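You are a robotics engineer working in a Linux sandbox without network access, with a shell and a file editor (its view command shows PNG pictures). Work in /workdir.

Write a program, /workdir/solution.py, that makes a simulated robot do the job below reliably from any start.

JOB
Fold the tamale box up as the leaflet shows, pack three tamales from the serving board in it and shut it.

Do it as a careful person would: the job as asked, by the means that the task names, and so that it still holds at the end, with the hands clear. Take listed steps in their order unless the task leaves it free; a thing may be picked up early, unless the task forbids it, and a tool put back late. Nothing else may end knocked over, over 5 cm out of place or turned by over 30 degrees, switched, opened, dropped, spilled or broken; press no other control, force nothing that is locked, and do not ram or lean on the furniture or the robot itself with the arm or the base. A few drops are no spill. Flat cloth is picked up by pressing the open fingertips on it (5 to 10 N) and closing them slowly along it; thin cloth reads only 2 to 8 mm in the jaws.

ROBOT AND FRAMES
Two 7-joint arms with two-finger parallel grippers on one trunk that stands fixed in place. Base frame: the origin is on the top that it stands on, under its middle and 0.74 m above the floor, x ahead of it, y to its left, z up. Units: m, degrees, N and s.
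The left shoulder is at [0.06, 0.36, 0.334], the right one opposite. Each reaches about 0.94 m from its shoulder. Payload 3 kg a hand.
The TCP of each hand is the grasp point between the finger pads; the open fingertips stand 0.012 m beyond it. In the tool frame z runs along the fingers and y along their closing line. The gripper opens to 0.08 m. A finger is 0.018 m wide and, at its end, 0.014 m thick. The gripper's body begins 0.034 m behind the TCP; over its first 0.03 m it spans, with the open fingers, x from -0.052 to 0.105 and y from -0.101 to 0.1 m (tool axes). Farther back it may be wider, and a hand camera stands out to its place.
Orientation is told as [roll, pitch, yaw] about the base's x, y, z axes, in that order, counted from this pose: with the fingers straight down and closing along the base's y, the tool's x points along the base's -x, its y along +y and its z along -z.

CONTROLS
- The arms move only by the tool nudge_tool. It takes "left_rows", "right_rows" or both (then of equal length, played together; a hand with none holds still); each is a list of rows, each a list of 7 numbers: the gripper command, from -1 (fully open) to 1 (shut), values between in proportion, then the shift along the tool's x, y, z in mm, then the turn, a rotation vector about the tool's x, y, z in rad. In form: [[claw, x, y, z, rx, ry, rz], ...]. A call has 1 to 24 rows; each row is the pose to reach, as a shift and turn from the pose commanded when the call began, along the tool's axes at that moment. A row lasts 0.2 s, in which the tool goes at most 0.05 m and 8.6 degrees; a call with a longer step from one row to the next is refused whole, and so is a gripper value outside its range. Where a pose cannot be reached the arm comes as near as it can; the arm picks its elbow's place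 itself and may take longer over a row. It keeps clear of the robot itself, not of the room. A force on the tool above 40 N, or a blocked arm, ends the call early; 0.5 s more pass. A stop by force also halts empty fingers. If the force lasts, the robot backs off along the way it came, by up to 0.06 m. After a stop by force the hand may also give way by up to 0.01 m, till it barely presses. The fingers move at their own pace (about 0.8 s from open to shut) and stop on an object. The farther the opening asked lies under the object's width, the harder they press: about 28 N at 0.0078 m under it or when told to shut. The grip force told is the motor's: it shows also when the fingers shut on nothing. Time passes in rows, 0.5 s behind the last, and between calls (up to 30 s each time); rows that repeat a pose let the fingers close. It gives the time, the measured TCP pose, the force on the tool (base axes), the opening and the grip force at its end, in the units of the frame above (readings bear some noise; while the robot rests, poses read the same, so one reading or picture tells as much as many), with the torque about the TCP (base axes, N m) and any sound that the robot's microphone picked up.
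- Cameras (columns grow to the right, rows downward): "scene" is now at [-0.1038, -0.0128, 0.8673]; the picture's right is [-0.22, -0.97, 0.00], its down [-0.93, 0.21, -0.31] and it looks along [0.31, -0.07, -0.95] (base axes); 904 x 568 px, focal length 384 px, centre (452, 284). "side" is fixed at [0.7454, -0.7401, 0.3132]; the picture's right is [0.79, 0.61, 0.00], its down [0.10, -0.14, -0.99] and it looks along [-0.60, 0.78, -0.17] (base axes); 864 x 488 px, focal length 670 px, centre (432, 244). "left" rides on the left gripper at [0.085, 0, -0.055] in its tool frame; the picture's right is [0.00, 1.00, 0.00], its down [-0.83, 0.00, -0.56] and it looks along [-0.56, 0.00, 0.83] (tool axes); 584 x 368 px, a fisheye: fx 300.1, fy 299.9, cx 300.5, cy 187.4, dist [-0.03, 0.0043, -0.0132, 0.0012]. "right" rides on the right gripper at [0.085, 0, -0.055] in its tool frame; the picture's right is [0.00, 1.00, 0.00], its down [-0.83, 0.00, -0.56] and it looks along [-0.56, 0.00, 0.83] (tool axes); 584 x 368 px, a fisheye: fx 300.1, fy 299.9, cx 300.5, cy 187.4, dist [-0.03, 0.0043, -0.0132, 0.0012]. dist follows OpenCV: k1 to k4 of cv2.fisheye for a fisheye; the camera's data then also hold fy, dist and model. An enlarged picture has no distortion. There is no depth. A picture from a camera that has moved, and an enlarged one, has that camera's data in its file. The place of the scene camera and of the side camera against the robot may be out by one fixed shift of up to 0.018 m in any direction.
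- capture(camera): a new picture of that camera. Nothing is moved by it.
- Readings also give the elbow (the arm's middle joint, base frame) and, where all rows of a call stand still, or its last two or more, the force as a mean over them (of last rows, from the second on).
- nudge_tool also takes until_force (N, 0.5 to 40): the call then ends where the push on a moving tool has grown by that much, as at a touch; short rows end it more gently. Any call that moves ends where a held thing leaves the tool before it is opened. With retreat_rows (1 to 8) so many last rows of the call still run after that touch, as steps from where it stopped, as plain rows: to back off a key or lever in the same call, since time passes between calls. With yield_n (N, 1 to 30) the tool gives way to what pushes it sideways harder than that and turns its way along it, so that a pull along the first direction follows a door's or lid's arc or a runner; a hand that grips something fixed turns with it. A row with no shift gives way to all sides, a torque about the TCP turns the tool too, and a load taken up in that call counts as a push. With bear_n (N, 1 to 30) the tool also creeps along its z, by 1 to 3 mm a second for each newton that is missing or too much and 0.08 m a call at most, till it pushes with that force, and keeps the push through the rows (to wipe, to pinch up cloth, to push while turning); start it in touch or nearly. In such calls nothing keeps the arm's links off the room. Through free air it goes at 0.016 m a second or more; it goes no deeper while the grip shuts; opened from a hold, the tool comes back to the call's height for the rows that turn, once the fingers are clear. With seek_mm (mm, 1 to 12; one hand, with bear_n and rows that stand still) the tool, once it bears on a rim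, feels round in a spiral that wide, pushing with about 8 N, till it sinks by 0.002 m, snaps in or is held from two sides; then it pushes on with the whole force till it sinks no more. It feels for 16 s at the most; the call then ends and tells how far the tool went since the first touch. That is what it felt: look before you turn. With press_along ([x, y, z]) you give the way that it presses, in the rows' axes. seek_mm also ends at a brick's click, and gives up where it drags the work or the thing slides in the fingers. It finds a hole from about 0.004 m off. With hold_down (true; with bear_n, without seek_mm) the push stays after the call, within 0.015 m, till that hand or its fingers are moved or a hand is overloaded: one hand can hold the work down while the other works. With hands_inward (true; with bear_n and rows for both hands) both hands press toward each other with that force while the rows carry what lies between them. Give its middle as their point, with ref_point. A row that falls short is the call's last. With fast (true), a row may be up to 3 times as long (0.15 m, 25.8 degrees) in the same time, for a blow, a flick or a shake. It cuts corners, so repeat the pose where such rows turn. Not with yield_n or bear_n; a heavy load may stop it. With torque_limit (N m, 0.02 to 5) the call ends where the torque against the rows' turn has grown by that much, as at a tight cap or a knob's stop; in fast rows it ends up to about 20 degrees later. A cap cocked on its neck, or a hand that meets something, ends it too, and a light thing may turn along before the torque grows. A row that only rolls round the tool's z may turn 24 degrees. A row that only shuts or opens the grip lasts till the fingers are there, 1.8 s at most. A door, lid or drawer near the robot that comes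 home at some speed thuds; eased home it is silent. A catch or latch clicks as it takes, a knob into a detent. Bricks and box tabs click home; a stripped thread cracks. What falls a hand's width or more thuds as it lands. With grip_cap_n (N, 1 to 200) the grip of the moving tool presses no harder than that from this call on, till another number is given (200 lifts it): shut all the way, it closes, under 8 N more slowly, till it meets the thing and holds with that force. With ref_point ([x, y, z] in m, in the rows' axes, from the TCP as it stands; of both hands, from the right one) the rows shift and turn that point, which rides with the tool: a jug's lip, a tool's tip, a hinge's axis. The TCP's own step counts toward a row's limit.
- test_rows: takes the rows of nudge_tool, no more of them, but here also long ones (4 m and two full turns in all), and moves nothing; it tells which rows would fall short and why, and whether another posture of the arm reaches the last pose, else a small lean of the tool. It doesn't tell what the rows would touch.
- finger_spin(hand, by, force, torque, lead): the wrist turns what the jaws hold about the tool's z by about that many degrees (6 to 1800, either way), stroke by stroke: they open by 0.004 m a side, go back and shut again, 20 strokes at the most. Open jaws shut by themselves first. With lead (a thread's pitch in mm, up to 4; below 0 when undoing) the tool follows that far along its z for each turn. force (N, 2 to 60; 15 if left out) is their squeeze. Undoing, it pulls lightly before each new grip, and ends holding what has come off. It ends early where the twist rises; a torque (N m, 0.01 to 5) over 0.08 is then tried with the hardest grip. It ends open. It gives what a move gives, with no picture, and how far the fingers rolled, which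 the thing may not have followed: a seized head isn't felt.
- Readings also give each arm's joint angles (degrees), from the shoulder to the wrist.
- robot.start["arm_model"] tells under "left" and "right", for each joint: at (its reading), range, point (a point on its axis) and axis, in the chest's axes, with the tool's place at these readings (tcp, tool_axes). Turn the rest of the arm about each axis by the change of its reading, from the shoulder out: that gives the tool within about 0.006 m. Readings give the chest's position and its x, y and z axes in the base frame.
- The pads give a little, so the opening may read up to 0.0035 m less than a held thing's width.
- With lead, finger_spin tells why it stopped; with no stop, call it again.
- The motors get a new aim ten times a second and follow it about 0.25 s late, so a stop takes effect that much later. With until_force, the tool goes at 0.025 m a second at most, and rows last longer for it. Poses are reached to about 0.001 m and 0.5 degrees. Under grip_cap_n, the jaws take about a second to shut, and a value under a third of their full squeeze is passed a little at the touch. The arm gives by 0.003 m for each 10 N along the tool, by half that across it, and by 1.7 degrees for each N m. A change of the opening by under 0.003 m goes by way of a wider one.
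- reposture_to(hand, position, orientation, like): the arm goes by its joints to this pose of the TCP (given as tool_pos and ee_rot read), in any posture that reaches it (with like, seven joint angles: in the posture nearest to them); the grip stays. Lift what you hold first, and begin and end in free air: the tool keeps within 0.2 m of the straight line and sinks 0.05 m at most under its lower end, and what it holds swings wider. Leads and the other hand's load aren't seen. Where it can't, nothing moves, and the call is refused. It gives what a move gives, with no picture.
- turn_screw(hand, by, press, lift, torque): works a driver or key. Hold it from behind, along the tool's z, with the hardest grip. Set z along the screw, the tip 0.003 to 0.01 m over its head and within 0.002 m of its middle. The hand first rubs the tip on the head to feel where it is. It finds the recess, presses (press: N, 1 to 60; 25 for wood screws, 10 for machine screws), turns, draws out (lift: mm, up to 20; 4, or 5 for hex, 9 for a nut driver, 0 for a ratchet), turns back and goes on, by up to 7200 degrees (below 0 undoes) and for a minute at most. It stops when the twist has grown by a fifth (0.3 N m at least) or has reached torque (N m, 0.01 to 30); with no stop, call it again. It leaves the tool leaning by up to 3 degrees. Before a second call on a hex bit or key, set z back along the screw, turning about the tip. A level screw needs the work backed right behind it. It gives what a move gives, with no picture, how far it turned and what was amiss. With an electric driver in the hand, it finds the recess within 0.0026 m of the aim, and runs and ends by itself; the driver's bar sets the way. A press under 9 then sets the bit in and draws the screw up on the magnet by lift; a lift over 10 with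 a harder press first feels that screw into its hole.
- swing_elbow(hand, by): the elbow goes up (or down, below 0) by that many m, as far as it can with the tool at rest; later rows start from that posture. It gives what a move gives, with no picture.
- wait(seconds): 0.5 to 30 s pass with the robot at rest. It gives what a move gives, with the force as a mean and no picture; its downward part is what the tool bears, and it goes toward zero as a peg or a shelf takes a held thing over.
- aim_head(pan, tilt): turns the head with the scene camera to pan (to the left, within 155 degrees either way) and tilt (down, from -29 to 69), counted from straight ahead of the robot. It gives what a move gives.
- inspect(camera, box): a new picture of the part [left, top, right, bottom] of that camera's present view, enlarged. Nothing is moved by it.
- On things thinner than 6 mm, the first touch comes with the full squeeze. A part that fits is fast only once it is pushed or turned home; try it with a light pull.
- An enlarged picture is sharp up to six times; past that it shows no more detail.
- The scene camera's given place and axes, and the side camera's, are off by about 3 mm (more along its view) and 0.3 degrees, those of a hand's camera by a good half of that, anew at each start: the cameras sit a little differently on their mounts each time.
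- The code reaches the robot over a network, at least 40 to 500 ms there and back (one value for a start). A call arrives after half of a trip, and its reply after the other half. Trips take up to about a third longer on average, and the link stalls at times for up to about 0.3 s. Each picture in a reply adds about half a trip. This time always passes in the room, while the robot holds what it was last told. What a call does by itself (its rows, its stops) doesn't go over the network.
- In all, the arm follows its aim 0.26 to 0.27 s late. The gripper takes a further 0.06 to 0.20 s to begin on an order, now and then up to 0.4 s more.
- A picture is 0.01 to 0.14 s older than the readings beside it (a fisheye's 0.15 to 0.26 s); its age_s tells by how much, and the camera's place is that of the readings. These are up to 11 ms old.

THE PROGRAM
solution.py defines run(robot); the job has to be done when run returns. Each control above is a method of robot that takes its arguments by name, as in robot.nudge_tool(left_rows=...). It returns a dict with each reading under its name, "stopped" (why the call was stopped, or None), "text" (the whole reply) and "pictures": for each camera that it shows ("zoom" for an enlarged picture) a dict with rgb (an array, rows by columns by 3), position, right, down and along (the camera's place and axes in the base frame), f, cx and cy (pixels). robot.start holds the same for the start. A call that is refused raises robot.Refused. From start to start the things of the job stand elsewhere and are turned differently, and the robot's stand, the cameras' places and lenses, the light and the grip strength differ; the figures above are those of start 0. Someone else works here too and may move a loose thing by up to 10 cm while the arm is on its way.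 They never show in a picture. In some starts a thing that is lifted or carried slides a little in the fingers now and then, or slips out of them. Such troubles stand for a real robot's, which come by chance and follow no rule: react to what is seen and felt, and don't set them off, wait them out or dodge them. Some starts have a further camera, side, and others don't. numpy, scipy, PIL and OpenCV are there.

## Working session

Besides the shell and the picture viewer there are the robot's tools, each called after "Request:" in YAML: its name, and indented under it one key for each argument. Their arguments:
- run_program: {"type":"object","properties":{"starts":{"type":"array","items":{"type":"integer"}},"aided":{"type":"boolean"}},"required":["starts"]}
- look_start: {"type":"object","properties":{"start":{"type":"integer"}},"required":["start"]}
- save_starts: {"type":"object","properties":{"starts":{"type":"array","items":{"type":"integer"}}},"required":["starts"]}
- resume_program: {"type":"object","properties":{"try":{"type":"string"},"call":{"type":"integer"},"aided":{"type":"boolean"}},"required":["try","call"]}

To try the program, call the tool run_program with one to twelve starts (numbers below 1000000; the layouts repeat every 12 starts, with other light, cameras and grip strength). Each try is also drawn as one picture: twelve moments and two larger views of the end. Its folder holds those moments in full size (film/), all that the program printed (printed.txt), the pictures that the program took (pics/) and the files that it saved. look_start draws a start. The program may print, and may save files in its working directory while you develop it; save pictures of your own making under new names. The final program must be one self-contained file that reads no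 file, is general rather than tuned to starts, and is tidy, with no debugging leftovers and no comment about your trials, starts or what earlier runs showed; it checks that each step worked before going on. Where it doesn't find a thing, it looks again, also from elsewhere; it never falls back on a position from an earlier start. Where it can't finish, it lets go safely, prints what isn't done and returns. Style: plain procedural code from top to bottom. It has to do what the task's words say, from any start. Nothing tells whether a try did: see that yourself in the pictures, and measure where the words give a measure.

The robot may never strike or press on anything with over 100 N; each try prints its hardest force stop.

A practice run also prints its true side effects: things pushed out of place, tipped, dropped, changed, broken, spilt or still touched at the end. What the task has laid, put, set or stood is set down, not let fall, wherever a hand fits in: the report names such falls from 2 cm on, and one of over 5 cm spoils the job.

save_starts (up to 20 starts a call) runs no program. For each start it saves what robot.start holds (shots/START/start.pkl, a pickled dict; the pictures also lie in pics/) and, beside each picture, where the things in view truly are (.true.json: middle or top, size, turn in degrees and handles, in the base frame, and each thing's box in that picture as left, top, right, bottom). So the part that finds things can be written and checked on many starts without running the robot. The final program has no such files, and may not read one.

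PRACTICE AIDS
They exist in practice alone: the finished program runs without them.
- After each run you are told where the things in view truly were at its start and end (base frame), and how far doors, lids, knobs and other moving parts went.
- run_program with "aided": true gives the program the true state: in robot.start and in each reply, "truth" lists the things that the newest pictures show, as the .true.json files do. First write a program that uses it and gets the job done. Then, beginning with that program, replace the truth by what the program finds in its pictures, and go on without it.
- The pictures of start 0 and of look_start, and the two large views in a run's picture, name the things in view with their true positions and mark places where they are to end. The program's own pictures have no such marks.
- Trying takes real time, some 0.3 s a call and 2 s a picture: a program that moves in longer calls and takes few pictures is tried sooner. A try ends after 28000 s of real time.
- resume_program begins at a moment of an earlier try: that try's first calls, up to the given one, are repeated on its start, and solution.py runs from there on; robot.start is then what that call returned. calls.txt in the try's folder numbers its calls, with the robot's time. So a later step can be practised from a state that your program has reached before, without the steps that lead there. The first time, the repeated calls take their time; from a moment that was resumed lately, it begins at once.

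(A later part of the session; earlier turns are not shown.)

Request:
run_program:
  starts: [156,157,158,159,160,161,162,163,164,165,166,167]

```text
start 156: the program ran to its end; ended at 1062 s after 491 calls; force stops 2, the hardest at 46 N; side effects: none; picture: runs/103_start156/film.png
truly, at the start (base frame, m): tamale box middle [0.153, 0.098, 0.002], turned -8.0 degrees; tamale middle [0.072, -0.195, 0.022], turned 5.0 degrees; tamale box inside top [0.153, 0.1, 0.003], turned -8.0 degrees; tamale middle [0.154, -0.195, 0.022], turned 0.0 degrees; tamale middle [0.236, -0.195, 0.022], turned -5.0 degrees
truly, at the end (base frame, m): tamale box middle [0.235, -0.05, 0.002], turned -1.0 degrees; tamale middle [0.293, -0.049, 0.013], turned -1.0 degrees; tamale box inside top [0.235, -0.049, 0.003], turned -1.0 degrees; tamale middle [0.178, -0.05, 0.013], turned -1.0 degrees; tamale middle [0.235, -0.045, 0.013], turned 1.0 degrees; tamale box right front ear middle [0.291, -0.122, 0.028], turned to 89.6 degrees (shut 90.0, open 0.0); tamale box wall top middle [0.234, -0.121, 0.055], turned to 82.4 degrees (shut 90.0, open 0.0); tamale box front wall middle [0.234, -0.125, 0.028], turned to 89.5 degrees (shut 90.0, open 0.0); tamale box inner wall middle [0.234, -0.118, 0.029], turned to 96.8 degrees (shut 90.0, open 0.0); tamale box lid flap middle [0.234, -0.113, 0.03], turned to 87.0 degrees (shut 90.0, open 0.0); tamale box right lid wing middle [0.316, -0.048, 0.033], turned to 94.6 degrees (shut 90.0, open 0.0); tamale box right side middle [0.322, -0.052, 0.028], turned to 89.4 degrees (shut 90.0, open 0.0); tamale box lid middle [0.235, -0.044, 0.053], turned to 92.8 degrees (shut 90.0, open 0.0); tamale box left front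 ear middle [0.176, -0.12, 0.028], turned to 89.6 degrees (shut 90.0, open 0.0); serving board middle [0.154, -0.195, 0.006], turned 90.0 degrees; tamale box right back ear middle [0.294, 0.019, 0.028], turned to 89.7 degrees (shut 90.0, open 0.0)
truly, parts that move: tamale box right lid wing turns from 90 (shut) to 0 (open) degrees: 0 at the start, 0 to 172 on the way, 94.6 at the end; tamale box right back ear turns from 90 (shut) to 0 (open) degrees: 0 at the start, 0 to 170.8 on the way, 89.7 at the end; tamale box lid flap turns from 90 (shut) to 0 (open) degrees: 0 at the start, 0 to 110 on the way, 87 at the end; tamale box right front ear turns from 90 (shut) to 0 (open) degrees: -0 at the start, -0 to 128.1 on the way, 89.6 at the end; tamale box inner wall turns from 90 (shut) to 0 (open) degrees: -0 at the start, -6.9 to 107.4 on the way, 96.8 at the end; tamale box wall top turns from 90 (shut) to 0 (open) degrees: -0 at the start, -0 to 97.8 on the way, 82.4 at the end; tamale box front wall turns from 90 (shut) to 0 (open) degrees: -0 at the start, -0 to 91.2 on the way, 89.5 at the end; tamale box right side turns from 90 (shut) to 0 (open) degrees: -0 at the start, -0 to 115.3 on the way, 89.4 at the end
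Trying to fold the far wing: the card is not bent far enough.
The box is folded, packed with three tamales and shut.

start 157: the program ran to its end; ended at 745 s after 373 calls; force stops 0; side effects: none; picture: runs/103_start157/film.png
truly, at the start (base frame, m): tamale box middle [0.12, -0.138, 0.002], turned -177.0 degrees; tamale middle [0.228, 0.195, 0.022], turned -175.0 degrees; tamale box inside top [0.12, -0.14, 0.003], turned -177.0 degrees; tamale middle [0.064, 0.195, 0.022], turned 175.0 degrees; tamale middle [0.146, 0.195, 0.022], turned -180.0 degrees; box leaflet middle [0.461, -0.203, 0.133], turned -90.0 degrees; door lever middle [0.772, 0.612, 0.281], turned to -0.0 degrees (shut 0.0, open 40.0)
truly, at the end (base frame, m): tamale box middle [0.182, 0.037, 0.002], turned -174.0 degrees; tamale middle [0.228, 0.195, 0.022], turned -175.0 degrees; tamale box inside top [0.182, 0.036, 0.003], turned -174.0 degrees; tamale middle [0.064, 0.195, 0.022], turned 175.0 degrees; tamale middle [0.146, 0.195, 0.022], turned -180.0 degrees; tamale box lid flap middle [0.208, -0.205, 0.112], turned to 62.2 degrees (shut 90.0, open 0.0); box leaflet middle [0.461, -0.203, 0.133], turned -90.0 degrees; tamale box left lid wing middle [0.303, -0.136, 0.06], turned to 0.8 degrees (shut 90.0, open 0.0); tamale box left front ear middle [0.232, 0.114, 0.029], turned to 89.6 degrees (shut 90.0, open 0.0); tamale box wall top middle [0.174, 0.108, 0.055], turned to 84.9 degrees (shut 90.0, open 0.0); tamale box left side middle [0.268, 0.047, 0.028], turned to 88.9 degrees (shut 90.0, open 0.0); tamale box lid middle [0.201, -0.144, 0.058], turned to -0.5 degrees (shut 90.0, open 0.0); tamale box front wall middle [0.174, 0.111, 0.028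], turned to 89.5 degrees (shut 90.0, open 0.0); tamale box inner wall middle [0.175, 0.104, 0.029], turned to 94.3 degrees (shut 90.0, open 0.0); serving board middle [0.146, 0.195, 0.006], turned -90.0 degrees; tamale box right lid wing middle [0.121, -0.146, 0.078], turned to 94.4 degrees (shut 90.0, open 0.0)
truly, parts that move: door lever turns from 0 (shut) to 40 (open) degrees: -0 at the start, -0 to -0 on the way, -0 at the end; tamale box left lid wing turns from 90 (shut) to 0 (open) degrees: 0 at the start, 0 to 1 on the way, 0.8 at the end; tamale box left back ear turns from 90 (shut) to 0 (open) degrees: 0 at the start, 0 to 171.1 on the way, 89.2 at the end; tamale box left front ear turns from 90 (shut) to 0 (open) degrees: -0 at the start, -0 to 130.4 on the way, 89.6 at the end; tamale box inner wall turns from 90 (shut) to 0 (open) degrees: -0 at the start, -7.5 to 108.9 on the way, 94.3 at the end; tamale box wall top turns from 90 (shut) to 0 (open) degrees: -0 at the start, -0 to 97.9 on the way, 84.9 at the end; tamale box front wall turns from 90 (shut) to 0 (open) degrees: -0 at the start, -0.1 to 90.6 on the way, 89.5 at the end; tamale box left side turns from 90 (shut) to 0 (open) degrees: -0 at the start, -0 to 107 on the way, 88.9 at the end
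Trying to fold the far wing: a pose is out of reach.
Trying to fold the far wing: a pose is out of reach.
Trying to fold the far wing: a pose is out of reach.
Trying to fold the far wing: a pose is out of reach.
Trying to fold the far wing: a pose is out of reach.
Trying to fold the far wing: a pose is out of reach.
While letting go: a pose is out of reach.
Stopped: six attempts failed. Not done: fold the far wing, pack three tamales, shut the box.

start 158: the program ran to its end; ended at 1092 s after 464 calls; force stops 0; side effects: none; picture: runs/103_start158/film.png
truly, at the start (base frame, m): tamale box middle [0.138, -0.144, 0.002], turned 171.0 degrees; tamale middle [0.178, 0.195, 0.022], turned -175.0 degrees; tamale box inside top [0.137, -0.145, 0.003], turned 171.0 degrees; tamale middle [0.014, 0.195, 0.022], turned 175.0 degrees; tamale middle [0.096, 0.195, 0.022], turned -180.0 degrees; box leaflet middle [0.411, -0.19, 0.133], turned -90.0 degrees; tamale box left front ear middle [0.265, -0.063, 0.002], turned to -0.0 degrees (shut 90.0, open 0.0); tamale box left side middle [0.249, -0.161, 0.002], turned to -0.0 degrees (shut 90.0, open 0.0)
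truly, at the end (base frame, m): tamale box middle [0.176, 0.022, 0.036], turned -177.0 degrees; tamale middle [0.178, 0.195, 0.022], turned -175.0 degrees; tamale box inside top [0.176, 0.02, 0.037], turned -177.0 degrees; tamale middle [0.014, 0.195, 0.022], turned 175.0 degrees; tamale middle [0.096, 0.195, 0.022], turned -180.0 degrees; tamale box left front ear middle [0.231, 0.075, 0.094], turned to 89.6 degrees (shut 90.0, open 0.0); box leaflet middle [0.453, -0.189, 0.133], turned -90.0 degrees; tamale box front wall middle [0.173, 0.075, 0.095], turned to 89.5 degrees (shut 90.0, open 0.0); tamale box wall top middle [0.174, 0.06, 0.117], turned to 87.3 degrees (shut 90.0, open 0.0); tamale box inner wall middle [0.174, 0.069, 0.092], turned to 91.9 degrees (shut 90.0, open 0.0); tamale box left side middle [0.264, 0.014, 0.06], turned to 89.1 degrees (shut 90.0, open 0.0); tamale box left lid wing middle [0.289, -0.163, 0.002], turned to 1.3 degrees (shut 90.0, open 0.0); tamale box right front ear middle [0.116, 0.069, 0.094], turned to 89.6 degrees (shut 90.0, open 0.0); tamale box lid flap middle [0.191, -0.244, 0.021], turned to 63.3 degrees (shut 90.0, open 0.0); tamale box left back ear middle [0.238, -0.05, 0.027], turned to 89.4 degrees (shut 90.0, open 0.0); serving board middle [0.096, 0.195, 0.006], turned -90.0 degrees
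truly, parts that move: tamale box left front ear turns from 90 (shut) to 0 (open) degrees: -0 at the start, -0 to 127.5 on the way, 89.6 at the end; tamale box left side turns from 90 (shut) to 0 (open) degrees: -0 at the start, -0 to 114.8 on the way, 89.1 at the end; tamale box left lid wing turns from 90 (shut) to 0 (open) degrees: 0 at the start, 0 to 1.8 on the way, 1.3 at the end; tamale box left back ear turns from 90 (shut) to 0 (open) degrees: 0 at the start, 0 to 171.2 on the way, 89.4 at the end; door lever turns from 0 (shut) to 40 (open) degrees: -0 at the start, -0 to -0 on the way, -0 at the end; tamale box inner wall turns from 90 (shut) to 0 (open) degrees: -0 at the start, -7.2 to 108.5 on the way, 91.9 at the end; tamale box wall top turns from 90 (shut) to 0 (open) degrees: -0 at the start, -0 to 98 on the way, 87.3 at the end; tamale box front wall turns from 90 (shut) to 0 (open) degrees: -0 at the start, -0.3 to 90.6 on the way, 89.5 at the end
Trying to fold the near wing: the card is not bent far enough.
Trying to fold the near wing: the card is not bent far enough.
Trying to fold the near wing: the card is not bent far enough.
Trying to fold the near wing: the card is not bent far enough.
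Trying to fold the near wing: the card is not bent far enough.
Trying to fold the near wing: the card is not bent far enough.
Stopped: six attempts failed. Not done: fold the near wing, fold the far wing, pack three tamales, shut the box.

start 159: the program ran to its end; ended at 1142 s after 478 calls; force stops 1, the hardest at 40 N; side effects: none; picture: runs/103_start159/film.png
truly, at the start (base frame, m): tamale box middle [0.214, -0.113, 0.002], turned 176.0 degrees; tamale middle [0.146, 0.195, 0.022], turned -180.0 degrees; tamale box inside top [0.214, -0.115, 0.003], turned 176.0 degrees; tamale middle [0.064, 0.195, 0.022], turned 175.0 degrees; tamale middle [0.228, 0.195, 0.022], turned -175.0 degrees; box leaflet middle [0.483, -0.201, 0.133], turned -86.0 degrees; tamale box left side middle [0.327, -0.121, 0.002], turned to -0.0 degrees (shut 90.0, open 0.0); tamale box left front ear middle [0.334, -0.021, 0.002], turned to -0.0 degrees (shut 90.0, open 0.0); tamale box left back ear middle [0.321, -0.22, 0.002], turned to 0.0 degrees (shut 90.0, open 0.0)
truly, at the end (base frame, m): tamale box middle [0.232, 0.052, 0.002], turned 179.0 degrees; tamale middle [0.287, 0.045, 0.013], turned 177.0 degrees; tamale box inside top [0.232, 0.05, 0.003], turned 179.0 degrees; tamale middle [0.18, 0.049, 0.013], turned 178.0 degrees; tamale middle [0.234, 0.049, 0.013], turned 178.0 degrees; tamale box wall top middle [0.233, 0.123, 0.055], turned to 86.2 degrees (shut 90.0, open 0.0); tamale box left front ear middle [0.291, 0.122, 0.028], turned to 89.6 degrees (shut 90.0, open 0.0); tamale box front wall middle [0.233, 0.126, 0.028], turned to 89.5 degrees (shut 90.0, open 0.0); tamale box inner wall middle [0.233, 0.119, 0.029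], turned to 93.0 degrees (shut 90.0, open 0.0); tamale box lid flap middle [0.233, 0.115, 0.032], turned to 87.1 degrees (shut 90.0, open 0.0); box leaflet middle [0.483, -0.201, 0.133], turned -86.0 degrees; tamale box left lid wing middle [0.312, 0.047, 0.034], turned to 95.5 degrees (shut 90.0, open 0.0); tamale box left side middle [0.319, 0.051, 0.028], turned to 89.4 degrees (shut 90.0, open 0.0); tamale box lid middle [0.232, 0.045, 0.054], turned to 92.6 degrees (shut 90.0, open 0.0); tamale box right front ear middle [0.176, 0.124, 0.028], turned to 89.6 degrees (shut 90.0, open 0.0); serving board middle [0.146, 0.195, 0.006], turned -90.0 degrees
truly, parts that move: tamale box left side turns from 90 (shut) to 0 (open) degrees: -0 at the start, -0 to 112.6 on the way, 89.4 at the end; tamale box left front ear turns from 90 (shut) to 0 (open) degrees: -0 at the start, -0 to 126 on the way, 89.6 at the end; tamale box left back ear turns from 90 (shut) to 0 (open) degrees: 0 at the start, 0 to 171.9 on the way, 89.9 at the end; tamale box left lid wing turns from 90 (shut) to 0 (open) degrees: 0 at the start, 0 to 172 on the way, 95.5 at the end; tamale box lid flap turns from 90 (shut) to 0 (open) degrees: 0 at the start, 0 to 121.6 on the way, 87.1 at the end; tamale box lid turns from 90 (shut) to 0 (open) degrees: 0 at the start, -2.2 to 92.6 on the way, 92.6 at the end; tamale box inner wall turns from 90 (shut) to 0 (open) degrees: -0 at the start, -7.2 to 109.2 on the way, 93 at the end; tamale box wall top turns from 90 (shut) to 0 (open) degrees: -0 at the start, -0.6 to 97.8 on the way, 86.2 at the end
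Trying to crease the front: the card is not bent far enough.
The box is folded, packed with three tamales and shut.

start 160: the program ran to its end; ended at 1065 s after 455 calls; force stops 3, the hardest at 40 N; side effects: none; picture: runs/103_start160/film.png
truly, at the start (base frame, m): tamale box middle [0.163, -0.104, 0.002], turned 171.0 degrees; tamale middle [0.064, 0.195, 0.022], turned 175.0 degrees; tamale box inside top [0.162, -0.105, 0.003], turned 171.0 degrees; tamale middle [0.228, 0.195, 0.022], turned -175.0 degrees; tamale middle [0.146, 0.195, 0.022], turned 180.0 degrees; box leaflet middle [0.442, -0.232, 0.133], turned -108.0 degrees; tamale box left front ear middle [0.289, -0.022, 0.002], turned to -0.0 degrees (shut 90.0, open 0.0)
truly, at the end (base frame, m): tamale box middle [0.235, 0.047, 0.002], turned -179.0 degrees; tamale middle [0.291, 0.045, 0.013], turned -179.0 degrees; tamale box inside top [0.235, 0.045, 0.003], turned -179.0 degrees; tamale middle [0.184, 0.044, 0.013], turned -180.0 degrees; tamale middle [0.237, 0.047, 0.013], turned -179.0 degrees; tamale box left front ear middle [0.292, 0.119, 0.028], turned to 89.6 degrees (shut 90.0, open 0.0); tamale box wall top middle [0.234, 0.118, 0.055], turned to 88.4 degrees (shut 90.0, open 0.0); tamale box front wall middle [0.234, 0.121, 0.028], turned to 89.5 degrees (shut 90.0, open 0.0); tamale box inner wall middle [0.234, 0.114, 0.029], turned to 90.9 degrees (shut 90.0, open 0.0); tamale box lid flap middle [0.235, 0.11, 0.031], turned to 87.0 degrees (shut 90.0, open 0.0); box leaflet middle [0.477, -0.245, 0.133], turned -108.0 degrees; tamale box left lid wing middle [0.316, 0.044, 0.034], turned to 95.6 degrees (shut 90.0, open 0.0); tamale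 box left side middle [0.322, 0.048, 0.028], turned to 89.4 degrees (shut 90.0, open 0.0); tamale box lid middle [0.236, 0.04, 0.054], turned to 92.7 degrees (shut 90.0, open 0.0); tamale box right front ear middle [0.177, 0.117, 0.028], turned to 89.6 degrees (shut 90.0, open 0.0); serving board middle [0.146, 0.195, 0.006], turned -90.0 degrees
truly, parts that move: tamale box left front ear turns from 90 (shut) to 0 (open) degrees: -0 at the start, -0 to 127.7 on the way, 89.6 at the end; tamale box left lid wing turns from 90 (shut) to 0 (open) degrees: 0 at the start, 0 to 172 on the way, 95.6 at the end; tamale box left back ear turns from 90 (shut) to 0 (open) degrees: 0 at the start, 0 to 172 on the way, 89.6 at the end; tamale box inner wall turns from 90 (shut) to 0 (open) degrees: -0 at the start, -7.4 to 102.5 on the way, 90.9 at the end; tamale box wall top turns from 90 (shut) to 0 (open) degrees: -0 at the start, -0 to 97.9 on the way, 88.4 at the end; tamale box front wall turns from 90 (shut) to 0 (open) degrees: -0 at the start, -0.6 to 90.6 on the way, 89.5 at the end; tamale box right front ear turns from 90 (shut) to 0 (open) degrees: -0 at the start, -35.7 to 121 on the way, 89.6 at the end; tamale box left side turns from 90 (shut) to 0 (open) degrees: -0 at the start, -0 to 115 on the way, 89.4 at the end
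The box is folded, packed with three tamales and shut.

start 161: the program ran to its end; ended at 991 s after 483 calls; force stops 5, the hardest at 44 N; side effects: none; picture: runs/103_start161/film.png
truly, at the start (base frame, m): tamale box middle [0.189, -0.141, 0.002], turned -176.0 degrees; tamale middle [0.146, 0.195, 0.022], turned -180.0 degrees; tamale box inside top [0.189, -0.143, 0.003], turned -176.0 degrees; tamale middle [0.064, 0.195, 0.022], turned 175.0 degrees; tamale middle [0.228, 0.195, 0.022], turned -175.0 degrees; box leaflet middle [0.451, -0.234, 0.133], turned -87.0 degrees; door lever middle [0.772, 0.612, 0.281], turned to -0.0 degrees (shut 0.0, open 40.0); tamale box left back ear middle [0.309, -0.233, 0.002], turned to 0.0 degrees (shut 90.0, open 0.0); tamale box left side middle [0.302, -0.133, 0.002], turned to -0.0 degrees (shut 90.0, open 0.0); tamale box left lid wing middle [0.305, -0.333, 0.002], turned to 0.0 degrees (shut 90.0, open 0.0); tamale box left front ear middle [0.294, -0.033, 0.002], turned to -0.0 degrees (shut 90.0, open 0.0); tamale box back wall middle [0.196, -0.242, 0.002], turned to -0.0 degrees (shut 90.0, open 0.0)
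truly, at the end (base frame, m): tamale box middle [0.234, 0.047, 0.002], turned 179.0 degrees; tamale middle [0.295, 0.046, 0.013], turned 179.0 degrees; tamale box inside top [0.234, 0.045, 0.003], turned 179.0 degrees; tamale middle [0.182, 0.047, 0.013], turned 178.0 degrees; tamale middle [0.238, 0.048, 0.013], turned 179.0 degrees; tamale box wall top middle [0.235, 0.118, 0.055], turned to 81.3 degrees (shut 90.0, open 0.0); tamale box left front ear middle [0.293, 0.117, 0.028], turned to 89.6 degrees (shut 90.0, open 0.0); tamale box front wall middle [0.235, 0.121, 0.028], turned to 89.5 degrees (shut 90.0, open 0.0); tamale box inner wall middle [0.235, 0.114, 0.029], turned to 97.8 degrees (shut 90.0, open 0.0); tamale box lid flap middle [0.235, 0.11, 0.031], turned to 86.8 degrees (shut 90.0, open 0.0); box leaflet middle [0.475, -0.233, 0.133], turned -87.0 degrees; tamale box left lid wing middle [0.315, 0.042, 0.034], turned to 92.5 degrees (shut 90.0, open 0.0); tamale box left side middle [0.321, 0.046, 0.028], turned to 89.4 degrees (shut 90.0, open 0.0); tamale box lid middle [0.234, 0.04, 0.054], turned to 93.0 degrees (shut 90.0, open 0.0); serving board middle [0.146, 0.195, 0.006], turned -90.0 degrees; tamale box left back ear middle [0.291, -0.024, 0.028], turned to 89.5 degrees (shut 90.0, open 0.0)
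truly, parts that move: door lever turns from 0 (shut) to 40 (open) degrees: -0 at the start, -0 to -0 on the way, -0 at the end; tamale box left back ear turns from 90 (shut) to 0 (open) degrees: 0 at the start, 0 to 171.8 on the way, 89.5 at the end; tamale box left side turns from 90 (shut) to 0 (open) degrees: -0 at the start, -0 to 105.1 on the way, 89.4 at the end; tamale box left lid wing turns from 90 (shut) to 0 (open) degrees: 0 at the start, 0 to 172 on the way, 92.5 at the end; tamale box left front ear turns from 90 (shut) to 0 (open) degrees: -0 at the start, -0 to 127.1 on the way, 89.6 at the end; tamale box back wall turns from 90 (shut) to 0 (open) degrees: -0 at the start, -3 to 90.5 on the way, 87.7 at the end; tamale box lid flap turns from 90 (shut) to 0 (open) degrees: 0 at the start, -0.3 to 117.1 on the way, 86.8 at the end; tamale box lid turns from 90 (shut) to 0 (open) degrees: 0 at the start, -1.7 to 93 on the way, 93 at the end
Trying to fold the near wing: a pose is out of reach.
The box is folded, packed with three tamales and shut.

start 162: the program ran to its end; ended at 1075 s after 467 calls; force stops 1, the hardest at 40 N; side effects: none; picture: runs/103_start162/film.png
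truly, at the start (base frame, m): tamale box middle [0.209, -0.141, 0.002], turned -174.0 degrees; tamale middle [0.228, 0.195, 0.022], turned -175.0 degrees; tamale box inside top [0.209, -0.143, 0.003], turned -174.0 degrees; tamale middle [0.064, 0.195, 0.022], turned 175.0 degrees; tamale middle [0.146, 0.195, 0.022], turned -180.0 degrees; box leaflet middle [0.459, -0.215, 0.133], turned -83.0 degrees; door lever middle [0.772, 0.612, 0.281], turned to -0.0 degrees (shut 0.0, open 40.0); tamale box left side middle [0.321, -0.129, 0.002], turned to -0.0 degrees (shut 90.0, open 0.0); tamale box left front ear middle [0.31, -0.03, 0.002], turned to -0.0 degrees (shut 90.0, open 0.0); tamale box left back ear middle [0.332, -0.228, 0.002], turned to 0.0 degrees (shut 90.0, open 0.0)
truly, at the end (base frame, m): tamale box middle [0.238, 0.049, 0.002], turned -180.0 degrees; tamale middle [0.294, 0.047, 0.013], turned -180.0 degrees; tamale box inside top [0.238, 0.047, 0.003], turned -180.0 degrees; tamale middle [0.188, 0.048, 0.013], turned 180.0 degrees; tamale middle [0.241, 0.047, 0.013], turned -180.0 degrees; tamale box wall top middle [0.238, 0.12, 0.055], turned to 87.5 degrees (shut 90.0, open 0.0); tamale box left front ear middle [0.295, 0.12, 0.028], turned to 89.6 degrees (shut 90.0, open 0.0); tamale box front wall middle [0.238, 0.123, 0.028], turned to 89.5 degrees (shut 90.0, open 0.0); tamale box inner wall middle [0.238, 0.116, 0.029], turned to 91.7 degrees (shut 90.0, open 0.0); tamale box lid flap middle [0.238, 0.112, 0.03], turned to 87.1 degrees (shut 90.0, open 0.0); box leaflet middle [0.487, -0.213, 0.133], turned -83.0 degrees; tamale box left lid wing middle [0.318, 0.045, 0.033], turned to 95.0 degrees (shut 90.0, open 0.0); tamale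 box left side middle [0.325, 0.049, 0.028], turned to 89.4 degrees (shut 90.0, open 0.0); tamale box right front ear middle [0.181, 0.12, 0.028], turned to 89.6 degrees (shut 90.0, open 0.0); tamale box lid middle [0.238, 0.042, 0.053], turned to 92.8 degrees (shut 90.0, open 0.0); serving board middle [0.146, 0.195, 0.006], turned -90.0 degrees
truly, parts that move: door lever turns from 0 (shut) to 40 (open) degrees: -0 at the start, -0 to -0 on the way, -0 at the end; tamale box left side turns from 90 (shut) to 0 (open) degrees: -0 at the start, -0 to 115.4 on the way, 89.4 at the end; tamale box left front ear turns from 90 (shut) to 0 (open) degrees: -0 at the start, -0 to 127.6 on the way, 89.6 at the end; tamale box left back ear turns from 90 (shut) to 0 (open) degrees: 0 at the start, 0 to 171.8 on the way, 89.5 at the end; tamale box left lid wing turns from 90 (shut) to 0 (open) degrees: 0 at the start, 0 to 172 on the way, 95 at the end; tamale box lid flap turns from 90 (shut) to 0 (open) degrees: 0 at the start, -1.5 to 119.8 on the way, 87.1 at the end; tamale box lid turns from 90 (shut) to 0 (open) degrees: 0 at the start, -1.6 to 92.8 on the way, 92.8 at the end; tamale box inner wall turns from 90 (shut) to 0 (open) degrees: -0 at the start, -7.4 to 102.3 on the way, 91.7 at the end
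The box is folded, packed with three tamales and shut.

start 163: the program ran to its end; ended at 994 s after 440 calls; force stops 0; side effects: none; picture: runs/103_start163/film.png
truly, at the start (base frame, m): tamale box middle [0.139, -0.133, 0.002], turned 174.0 degrees; tamale middle [0.146, 0.195, 0.022], turned -180.0 degrees; tamale box inside top [0.139, -0.135, 0.003], turned 174.0 degrees; tamale middle [0.228, 0.195, 0.022], turned -175.0 degrees; tamale middle [0.064, 0.195, 0.022], turned 175.0 degrees; box leaflet middle [0.466, -0.182, 0.133], turned -87.0 degrees; door lever middle [0.772, 0.612, 0.281], turned to -0.0 degrees (shut 0.0, open 40.0)
truly, at the end (base frame, m): tamale box middle [0.238, 0.05, 0.002], turned 180.0 degrees; tamale middle [0.294, 0.048, 0.013], turned -180.0 degrees; tamale box inside top [0.238, 0.048, 0.003], turned 180.0 degrees; tamale middle [0.181, 0.05, 0.013], turned 180.0 degrees; tamale middle [0.238, 0.049, 0.013], turned 179.0 degrees; tamale box wall top middle [0.238, 0.121, 0.055], turned to 85.6 degrees (shut 90.0, open 0.0); tamale box left front ear middle [0.295, 0.121, 0.028], turned to 89.6 degrees (shut 90.0, open 0.0); tamale box front wall middle [0.238, 0.124, 0.028], turned to 89.5 degrees (shut 90.0, open 0.0); tamale box inner wall middle [0.238, 0.117, 0.029], turned to 93.6 degrees (shut 90.0, open 0.0); tamale box lid flap middle [0.238, 0.113, 0.031], turned to 86.7 degrees (shut 90.0, open 0.0); box leaflet middle [0.466, -0.182, 0.133], turned -87.0 degrees; tamale box left lid wing middle [0.318, 0.046, 0.033], turned to 94.3 degrees (shut 90.0, open 0.0); tamale box left side middle [0.324, 0.05, 0.028], turned to 89.4 degrees (shut 90.0, open 0.0); tamale box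 right front ear middle [0.18, 0.121, 0.028], turned to 89.6 degrees (shut 90.0, open 0.0); tamale box lid middle [0.238, 0.043, 0.054], turned to 93.1 degrees (shut 90.0, open 0.0); serving board middle [0.146, 0.195, 0.006], turned -90.0 degrees
truly, parts that move: door lever turns from 0 (shut) to 40 (open) degrees: -0 at the start, -0 to -0 on the way, -0 at the end; tamale box left lid wing turns from 90 (shut) to 0 (open) degrees: 0 at the start, 0 to 172 on the way, 94.3 at the end; tamale box left back ear turns from 90 (shut) to 0 (open) degrees: 0 at the start, 0 to 170.4 on the way, 89.5 at the end; tamale box inner wall turns from 90 (shut) to 0 (open) degrees: -0 at the start, -7.2 to 107.5 on the way, 93.6 at the end; tamale box left front ear turns from 90 (shut) to 0 (open) degrees: -0 at the start, -0 to 128 on the way, 89.6 at the end; tamale box wall top turns from 90 (shut) to 0 (open) degrees: -0 at the start, -0 to 98 on the way, 85.6 at the end; tamale box front wall turns from 90 (shut) to 0 (open) degrees: -0 at the start, -1 to 90.6 on the way, 89.5 at the end; tamale box left side turns from 90 (shut) to 0 (open) degrees: -0 at the start, -0 to 109.6 on the way, 89.4 at the end
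The box is folded, packed with three tamales and shut.

start 164: the program ran to its end; ended at 766 s after 332 calls; force stops 2, the hardest at 40 N; side effects: none; picture: runs/103_start164/film.png
truly, at the start (base frame, m): tamale box middle [0.192, -0.109, 0.002], turned -172.0 degrees; tamale middle [0.228, 0.195, 0.022], turned -175.0 degrees; tamale box inside top [0.192, -0.111, 0.003], turned -172.0 degrees; tamale middle [0.146, 0.195, 0.022], turned -180.0 degrees; tamale middle [0.064, 0.195, 0.022], turned 175.0 degrees; box leaflet middle [0.49, -0.182, 0.133], turned -80.0 degrees; tamale box left side middle [0.304, -0.094, 0.002], turned to -0.0 degrees (shut 90.0, open 0.0)
truly, at the end (base frame, m): tamale box middle [0.153, 0.024, 0.002], turned -176.0 degrees; tamale middle [0.228, 0.195, 0.022], turned -175.0 degrees; tamale box inside top [0.153, 0.022, 0.003], turned -176.0 degrees; tamale middle [0.146, 0.195, 0.022], turned -180.0 degrees; tamale middle [0.064, 0.195, 0.022], turned 175.0 degrees; tamale box left lid wing middle [0.268, -0.152, 0.062], turned to 0.1 degrees (shut 90.0, open 0.0); tamale box lid flap middle [0.17, -0.219, 0.115], turned to 56.8 degrees (shut 90.0, open 0.0); box leaflet middle [0.49, -0.182, 0.133], turned -80.0 degrees; tamale box left front ear middle [0.206, 0.099, 0.029], turned to 89.6 degrees (shut 90.0, open 0.0); tamale box wall top middle [0.148, 0.095, 0.055], turned to 83.4 degrees (shut 90.0, open 0.0); serving board middle [0.146, 0.195, 0.006], turned -90.0 degrees; tamale box left side middle [0.24, 0.03, 0.028], turned to 88.8 degrees (shut 90.0, open 0.0); tamale box lid middle [0.166, -0.157, 0.06], turned to -0.9 degrees (shut 90.0, open 0.0); tamale box front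 wall middle [0.148, 0.098, 0.028], turned to 89.5 degrees (shut 90.0, open 0.0); tamale box inner wall middle [0.148, 0.091, 0.029], turned to 95.8 degrees (shut 90.0, open 0.0); tamale box left back ear middle [0.215, -0.042, 0.029], turned to 90.4 degrees (shut 90.0, open 0.0)
truly, parts that move: tamale box left side turns from 90 (shut) to 0 (open) degrees: -0 at the start, -0 to 104.5 on the way, 88.8 at the end; tamale box left lid wing turns from 90 (shut) to 0 (open) degrees: 0 at the start, 0 to 0.9 on the way, 0.1 at the end; tamale box lid flap turns from 90 (shut) to 0 (open) degrees: 0 at the start, -1.5 to 111.6 on the way, 56.8 at the end; tamale box left back ear turns from 90 (shut) to 0 (open) degrees: 0 at the start, 0 to 171.9 on the way, 90.4 at the end; tamale box lid turns from 90 (shut) to 0 (open) degrees: 0 at the start, -1.9 to 12 on the way, -0.9 at the end; tamale box left front ear turns from 90 (shut) to 0 (open) degrees: -0 at the start, -0 to 128.8 on the way, 89.6 at the end; tamale box inner wall turns from 90 (shut) to 0 (open) degrees: -0 at the start, -7.6 to 108.1 on the way, 95.8 at the end; tamale box wall top turns from 90 (shut) to 0 (open) degrees: -0 at the start, -0 to 97.8 on the way, 83.4 at the end
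Trying to fold the near wing: the box is no longer where it was put.
Trying to fold the near wing: a pose is out of reach.
Trying to fold the near wing: a pose is out of reach.
Trying to fold the near wing: a pose is out of reach.
Trying to fold the near wing: a pose is out of reach.
Trying to fold the near wing: a pose is out of reach.
Stopped: six attempts failed. Not done: fold the near wing, fold the far wing, pack three tamales, shut the box.

start 165: the program ran to its end; ended at 18 s after 7 calls; force stops 4, the hardest at 50 N; side effects: none; picture: runs/103_start165/film.png
truly, at the start (base frame, m): tamale box middle [0.168, -0.154, 0.002], turned 154.0 degrees; tamale middle [0.064, 0.195, 0.022], turned 175.0 degrees; tamale box inside top [0.167, -0.156, 0.003], turned 154.0 degrees; tamale middle [0.228, 0.195, 0.022], turned -175.0 degrees; tamale middle [0.146, 0.195, 0.022], turned -180.0 degrees; box leaflet middle [0.446, -0.17, 0.133], turned -90.0 degrees; tamale box left front ear middle [0.313, -0.113, 0.002], turned to -0.0 degrees (shut 90.0, open 0.0); door lever middle [0.772, 0.612, 0.281], turned to -0.0 degrees (shut 0.0, open 40.0); tamale box left side middle [0.27, -0.204, 0.002], turned to -0.0 degrees (shut 90.0, open 0.0); tamale box left back ear middle [0.226, -0.294, 0.002], turned to 0.0 degrees (shut 90.0, open 0.0); tamale box inner wall middle [0.238, -0.01, 0.002], turned to -0.0 degrees (shut 90.0, open 0.0); tamale box wall top middle [0.225, -0.037, 0.002], turned to -0.0 degrees (shut 90.0, open 0.0); tamale box front wall middle [0.212, -0.064, 0.002], turned to -0.0 degrees (shut 90.0, open 0.0)
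truly, at the end (base frame, m): tamale box middle [0.154, -0.16, 0.002], turned 155.0 degrees; tamale middle [0.064, 0.195, 0.022], turned 175.0 degrees; tamale box inside top [0.153, -0.161, 0.003], turned 155.0 degrees; tamale middle [0.228, 0.195, 0.022], turned -175.0 degrees; tamale middle [0.146, 0.195, 0.022], turned -180.0 degrees; box leaflet middle [0.421, -0.187, 0.133], turned -89.0 degrees; tamale box left front ear middle [0.299, -0.118, 0.002], turned to 0.0 degrees (shut 90.0, open 0.0); tamale box left side middle [0.256, -0.208, 0.002], turned to -0.0 degrees (shut 90.0, open 0.0); serving board middle [0.146, 0.195, 0.006], turned -90.0 degrees; tamale box inner wall middle [0.223, -0.015, 0.002], turned to -0.0 degrees (shut 90.0, open 0.0); tamale box left back ear middle [0.213, -0.298, 0.002], turned to 0.0 degrees (shut 90.0, open 0.0); tamale box wall top middle [0.21, -0.042, 0.002], turned to 0.0 degrees (shut 90.0, open 0.0); tamale box front wall middle [0.197, -0.069, 0.002], turned to 0.0 degrees (shut 90.0, open 0.0); tamale box right front ear middle [0.095, -0.021, 0.002], turned to 0.0 degrees (shut 90.0, open 0.0); tamale box left lid wing middle [0.161, -0.384, 0.002], turned to -0.0 degrees (shut 90.0, open 0.0)
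truly, parts that move: tamale box left front ear turns from 90 (shut) to 0 (open) degrees: -0 at the start, -0 to -0 on the way, 0 at the end; door lever turns from 0 (shut) to 40 (open) degrees: -0 at the start, -0 to -0 on the way, -0 at the end; tamale box left side turns from 90 (shut) to 0 (open) degrees: -0 at the start, -0 to -0 on the way, -0 at the end; tamale box left back ear turns from 90 (shut) to 0 (open) degrees: 0 at the start, 0 to 0 on the way, 0 at the end; tamale box inner wall turns from 90 (shut) to 0 (open) degrees: -0 at the start, -0 to -0 on the way, -0 at the end; tamale box wall top turns from 90 (shut) to 0 (open) degrees: -0 at the start, -0 to -0 on the way, 0 at the end; tamale box front wall turns from 90 (shut) to 0 (open) degrees: -0 at the start, -0 to -0 on the way, 0 at the end; tamale box right front ear turns from 90 (shut) to 0 (open) degrees: -0 at the start, -0 to -0 on the way, 0 at the end
While letting go: an arm met something on its way.
While letting go: an arm met something on its way.
While letting go: an arm met something on its way.
Stopped: a hand is blocked. Not done: raise the far wall, crease the far wall, raise the near wall, fold the far back ear in, fold the near back ear in, fold the front ears in, crease the front, raise the front, roll the front over, raise the back wall, fold the flap, raise the back wall again, fold the near wing, fold the far wing, pack three tamales, shut the box.

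start 166: the program ran to its end; ended at 1020 s after 452 calls; force stops 0; side effects: none; picture: runs/103_start166/film.png
truly, at the start (base frame, m): tamale box middle [0.199, 0.117, 0.002], turned 9.0 degrees; tamale middle [0.072, -0.195, 0.022], turned 5.0 degrees; tamale box inside top [0.198, 0.118, 0.003], turned 9.0 degrees; tamale middle [0.154, -0.195, 0.022], turned 0.0 degrees; tamale middle [0.236, -0.195, 0.022], turned -5.0 degrees; tamale box right side middle [0.311, 0.134, 0.002], turned to -0.0 degrees (shut 90.0, open 0.0); tamale box right front ear middle [0.326, 0.035, 0.002], turned to -0.0 degrees (shut 90.0, open 0.0); tamale box right back ear middle [0.295, 0.233, 0.002], turned to 0.0 degrees (shut 90.0, open 0.0); serving board middle [0.154, -0.195, 0.006], turned 90.0 degrees
truly, at the end (base frame, m): tamale box middle [0.233, -0.047, 0.002], turned -1.0 degrees; tamale middle [0.292, -0.049, 0.013], turned 1.0 degrees; tamale box inside top [0.233, -0.045, 0.003], turned -1.0 degrees; tamale middle [0.177, -0.046, 0.013], turned 2.0 degrees; tamale middle [0.235, -0.049, 0.013], turned 3.0 degrees; tamale box right front ear middle [0.29, -0.119, 0.028], turned to 89.6 degrees (shut 90.0, open 0.0); tamale box wall top middle [0.232, -0.118, 0.055], turned to 88.1 degrees (shut 90.0, open 0.0); tamale box front wall middle [0.232, -0.121, 0.028], turned to 89.5 degrees (shut 90.0, open 0.0); tamale box inner wall middle [0.232, -0.114, 0.029], turned to 91.1 degrees (shut 90.0, open 0.0); tamale box lid flap middle [0.232, -0.11, 0.03], turned to 86.9 degrees (shut 90.0, open 0.0); tamale box right side middle [0.32, -0.048, 0.028], turned to 89.4 degrees (shut 90.0, open 0.0); tamale box right lid wing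 middle [0.314, -0.044, 0.033], turned to 93.8 degrees (shut 90.0, open 0.0); tamale box lid middle [0.233, -0.04, 0.053], turned to 93.0 degrees (shut 90.0, open 0.0); tamale box left front ear middle [0.175, -0.117, 0.028], turned to 89.6 degrees (shut 90.0, open 0.0); serving board middle [0.154, -0.195, 0.006], turned 90.0 degrees; tamale box right back ear middle [0.291, 0.023, 0.028], turned to 89.5 degrees (shut 90.0, open 0.0)
truly, parts that move: tamale box right side turns from 90 (shut) to 0 (open) degrees: -0 at the start, -0 to 115.2 on the way, 89.4 at the end; tamale box right front ear turns from 90 (shut) to 0 (open) degrees: -0 at the start, -0 to 128.9 on the way, 89.6 at the end; tamale box right back ear turns from 90 (shut) to 0 (open) degrees: 0 at the start, 0 to 171.1 on the way, 89.5 at the end; tamale box right lid wing turns from 90 (shut) to 0 (open) degrees: 0 at the start, 0 to 172 on the way, 93.8 at the end; tamale box inner wall turns from 90 (shut) to 0 (open) degrees: -0 at the start, -7.1 to 108.5 on the way, 91.1 at the end; tamale box wall top turns from 90 (shut) to 0 (open) degrees: -0 at the start, -0 to 97.9 on the way, 88.1 at the end; tamale box front wall turns from 90 (shut) to 0 (open) degrees: -0 at the start, -0.2 to 90.6 on the way, 89.5 at the end; tamale box left front ear turns from 90 (shut) to 0 (open) degrees: -0 at the start, -34.5 to 124.7 on the way, 89.6 at the end
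The box is folded, packed with three tamales and shut.

start 167: the program ran to its end; ended at 948 s after 442 calls; force stops 1, the hardest at 40 N; side effects: none; picture: runs/103_start167/film.png
truly, at the start (base frame, m): tamale box middle [0.165, 0.16, 0.002], turned 21.0 degrees; tamale middle [0.154, -0.195, 0.022], turned 0.0 degrees; tamale box inside top [0.164, 0.161, 0.003], turned 21.0 degrees; tamale middle [0.236, -0.195, 0.022], turned -5.0 degrees; tamale middle [0.072, -0.195, 0.022], turned 5.0 degrees; tamale box right front ear middle [0.306, 0.106, 0.002], turned to -0.0 degrees (shut 90.0, open 0.0)
truly, at the end (base frame, m): tamale box middle [0.237, -0.049, 0.002], turned 0.0 degrees; tamale middle [0.291, -0.045, 0.013], turned 1.0 degrees; tamale box inside top [0.237, -0.047, 0.003], turned 0.0 degrees; tamale middle [0.185, -0.048, 0.013], turned 0.0 degrees; tamale middle [0.239, -0.046, 0.013], turned 0.0 degrees; tamale box wall top middle [0.238, -0.12, 0.055], turned to 83.8 degrees (shut 90.0, open 0.0); tamale box right front ear middle [0.295, -0.12, 0.028], turned to 89.6 degrees (shut 90.0, open 0.0); tamale box front wall middle [0.238, -0.123, 0.028], turned to 89.5 degrees (shut 90.0, open 0.0); tamale box inner wall middle [0.238, -0.116, 0.029], turned to 95.4 degrees (shut 90.0, open 0.0); tamale box lid flap middle [0.238, -0.112, 0.031], turned to 87.0 degrees (shut 90.0, open 0.0); tamale box right lid wing middle [0.318, -0.045, 0.034], turned to 94.9 degrees (shut 90.0, open 0.0); tamale box right side middle [0.324, -0.049, 0.028], turned to 89.4 degrees (shut 90.0, open 0.0); tamale box left front ear middle [0.18, -0.12, 0.028], turned to 89.6 degrees (shut 90.0, open 0.0); tamale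 box lid middle [0.237, -0.042, 0.054], turned to 92.8 degrees (shut 90.0, open 0.0); serving board middle [0.154, -0.195, 0.006], turned 90.0 degrees; tamale box right back ear middle [0.295, 0.022, 0.028], turned to 89.6 degrees (shut 90.0, open 0.0)
truly, parts that move: tamale box right front ear turns from 90 (shut) to 0 (open) degrees: -0 at the start, -0 to 129.6 on the way, 89.6 at the end; tamale box right back ear turns from 90 (shut) to 0 (open) degrees: 0 at the start, 0 to 170.7 on the way, 89.6 at the end; tamale box right side turns from 90 (shut) to 0 (open) degrees: -0 at the start, -0 to 115 on the way, 89.4 at the end; tamale box right lid wing turns from 90 (shut) to 0 (open) degrees: 0 at the start, 0 to 172 on the way, 94.9 at the end; tamale box inner wall turns from 90 (shut) to 0 (open) degrees: -0 at the start, -7.2 to 102.5 on the way, 95.4 at the end; tamale box wall top turns from 90 (shut) to 0 (open) degrees: -0 at the start, -0 to 97.8 on the way, 83.8 at the end; tamale box front wall turns from 90 (shut) to 0 (open) degrees: -0 at the start, -0.1 to 90.6 on the way, 89.5 at the end; tamale box left front ear turns from 90 (shut) to 0 (open) degrees: -0 at the start, -33.9 to 122.4 on the way, 89.6 at the end
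The box is folded, packed with three tamales and shut.
```

View /workdir/runs/103_start165/film.png

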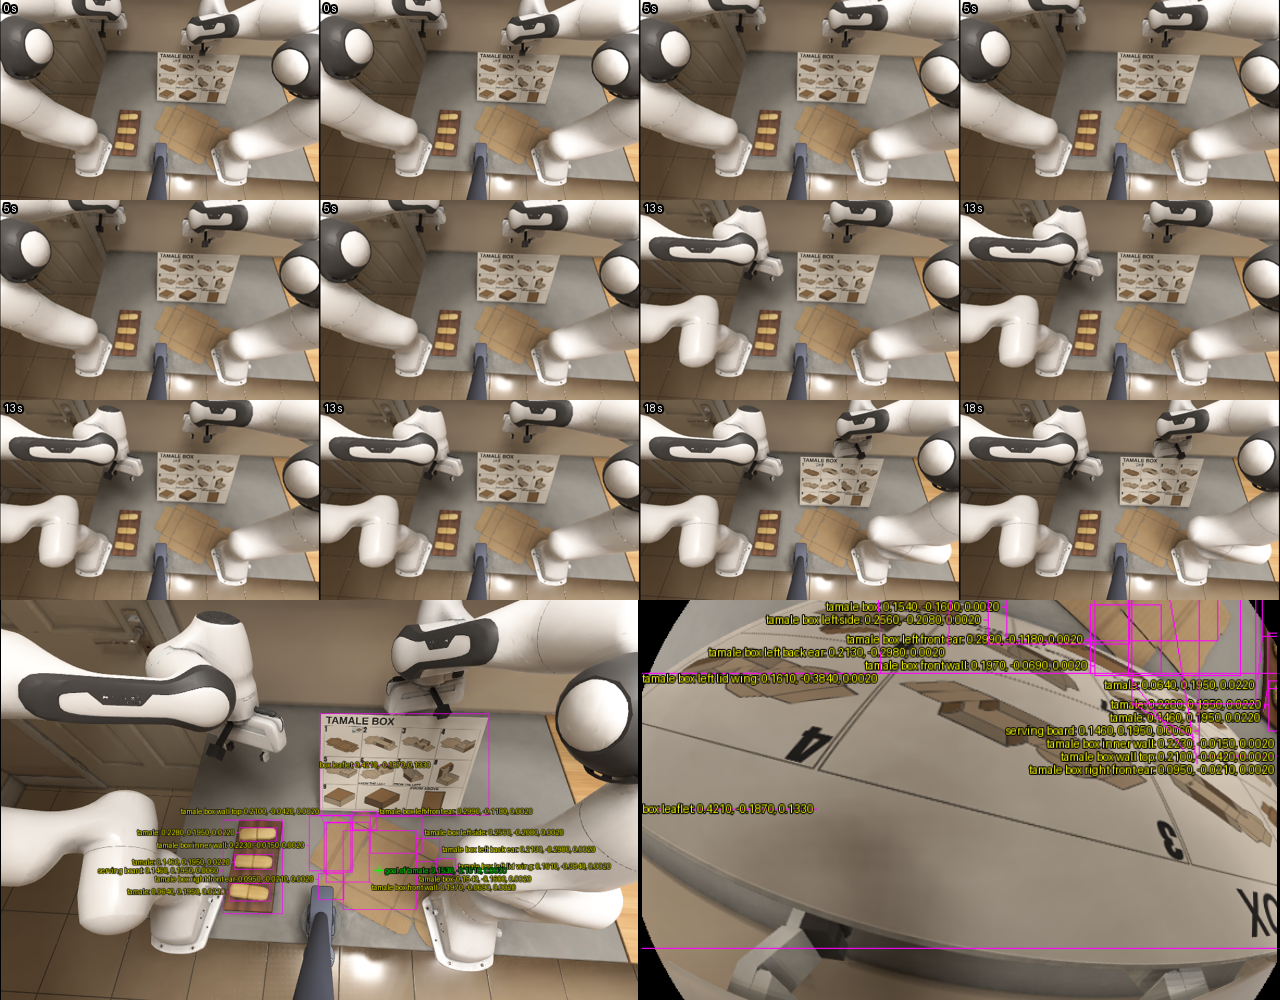

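```bash
cd /workdir; cat runs/103_start165/calls.txt; ls runs/103_start165 runs/103_start165/*/; ls shots; tail -45 runs/103_start157/calls.txt | tr '\n' ';'; echo; tail -50 runs/103_start164/calls.txt | tr '\n' ';'
```

```text
1 1.4 s nudge_tool
2 5.1 s nudge_tool
3 8.7 s nudge_tool
4 13.2 s reposture_to
5 15.3 s reposture_to
6 16.6 s reposture_to
7 18.0 s reposture_to
runs/103_start165:
calls.txt
film
film.png
pics
printed.txt
solution.py

runs/103_start165/film/:
00_0s.png
01_0s.png
02_5s.png
03_5s.png
04_5s.png
05_5s.png
06_13s.png
07_13s.png
08_13s.png
09_13s.png
10_18s.png
11_18s.png

runs/103_start165/pics/:
000_left.json
000_left.png
000_right.json
000_right.png
000_scene.json
000_scene.png
000_side.json
000_side.png
0
1
10
11
2
3
4
5
6
7
8
9
328 691.7 s capture;329 693.0 s nudge_tool;330 694.0 s nudge_tool;331 694.8 s nudge_tool;332 697.3 s reposture_to;333 697.4 s inspect;334 700.0 s nudge_tool;335 702.4 s reposture_to;336 702.5 s inspect;337 702.7 s capture;338 704.0 s nudge_tool;339 705.1 s nudge_tool;340 705.9 s nudge_tool;341 708.4 s reposture_to;342 708.5 s inspect;343 710.9 s nudge_tool;344 713.4 s reposture_to;345 713.5 s inspect;346 713.9 s capture;347 715.2 s nudge_tool;348 716.2 s nudge_tool;349 717.1 s nudge_tool;350 719.6 s reposture_to;351 719.7 s inspect;352 722.2 s nudge_tool;353 724.6 s reposture_to;354 724.7 s inspect;355 724.9 s capture;356 726.3 s nudge_tool;357 727.3 s nudge_tool;358 728.1 s nudge_tool;359 730.8 s reposture_to;360 730.9 s inspect;361 733.4 s nudge_tool;362 735.9 s reposture_to;363 736.0 s inspect;364 736.1 s capture;365 738.2 s nudge_tool;366 739.2 s nudge_tool;367 740.0 s nudge_tool;368 741.0 s nudge_tool;369 742.0 s nudge_tool;370 742.8 s nudge_tool;371 745.3 s reposture_to;372 745.4 s inspect;
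283 679.3 s nudge_tool;284 682.9 s nudge_tool;285 688.6 s reposture_to;286 688.9 s inspect;287 690.1 s inspect;288 694.4 s nudge_tool;289 697.2 s reposture_to;290 697.5 s inspect;291 698.0 s capture;292 699.6 s nudge_tool;293 700.9 s nudge_tool;294 701.9 s nudge_tool;295 704.7 s reposture_to;296 705.0 s inspect;297 709.1 s nudge_tool;298 711.9 s reposture_to;299 712.2 s inspect;300 712.7 s capture;301 714.3 s nudge_tool;302 715.6 s nudge_tool;303 716.6 s nudge_tool;304 719.4 s reposture_to;305 719.7 s inspect;306 723.9 s nudge_tool;307 726.7 s reposture_to;308 727.0 s inspect;309 727.5 s capture;310 729.7 s nudge_tool;311 731.1 s nudge_tool;312 732.2 s nudge_tool;313 735.0 s reposture_to;314 735.2 s inspect;315 740.1 s nudge_tool;316 742.9 s reposture_to;317 743.2 s inspect;318 743.7 s capture;319 745.3 s nudge_tool;320 746.6 s nudge_tool;321 747.6 s nudge_tool;322 750.4 s reposture_to;323 750.7 s inspect;324 755.1 s nudge_tool;325 757.9 s reposture_to;326 758.2 s inspect;327 758.7 s capture;328 760.3 s nudge_tool;329 761.5 s nudge_tool;330 762.6 s nudge_tool;331 765.4 s reposture_to;332 765.7 s inspect;
```

Request:
save_starts:
  starts: [165]

```text
shots/165: start.pkl, pics/000_scene.true.json, pics/000_right.true.json, pics/000_left.true.json, pics/000_side.true.json
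```

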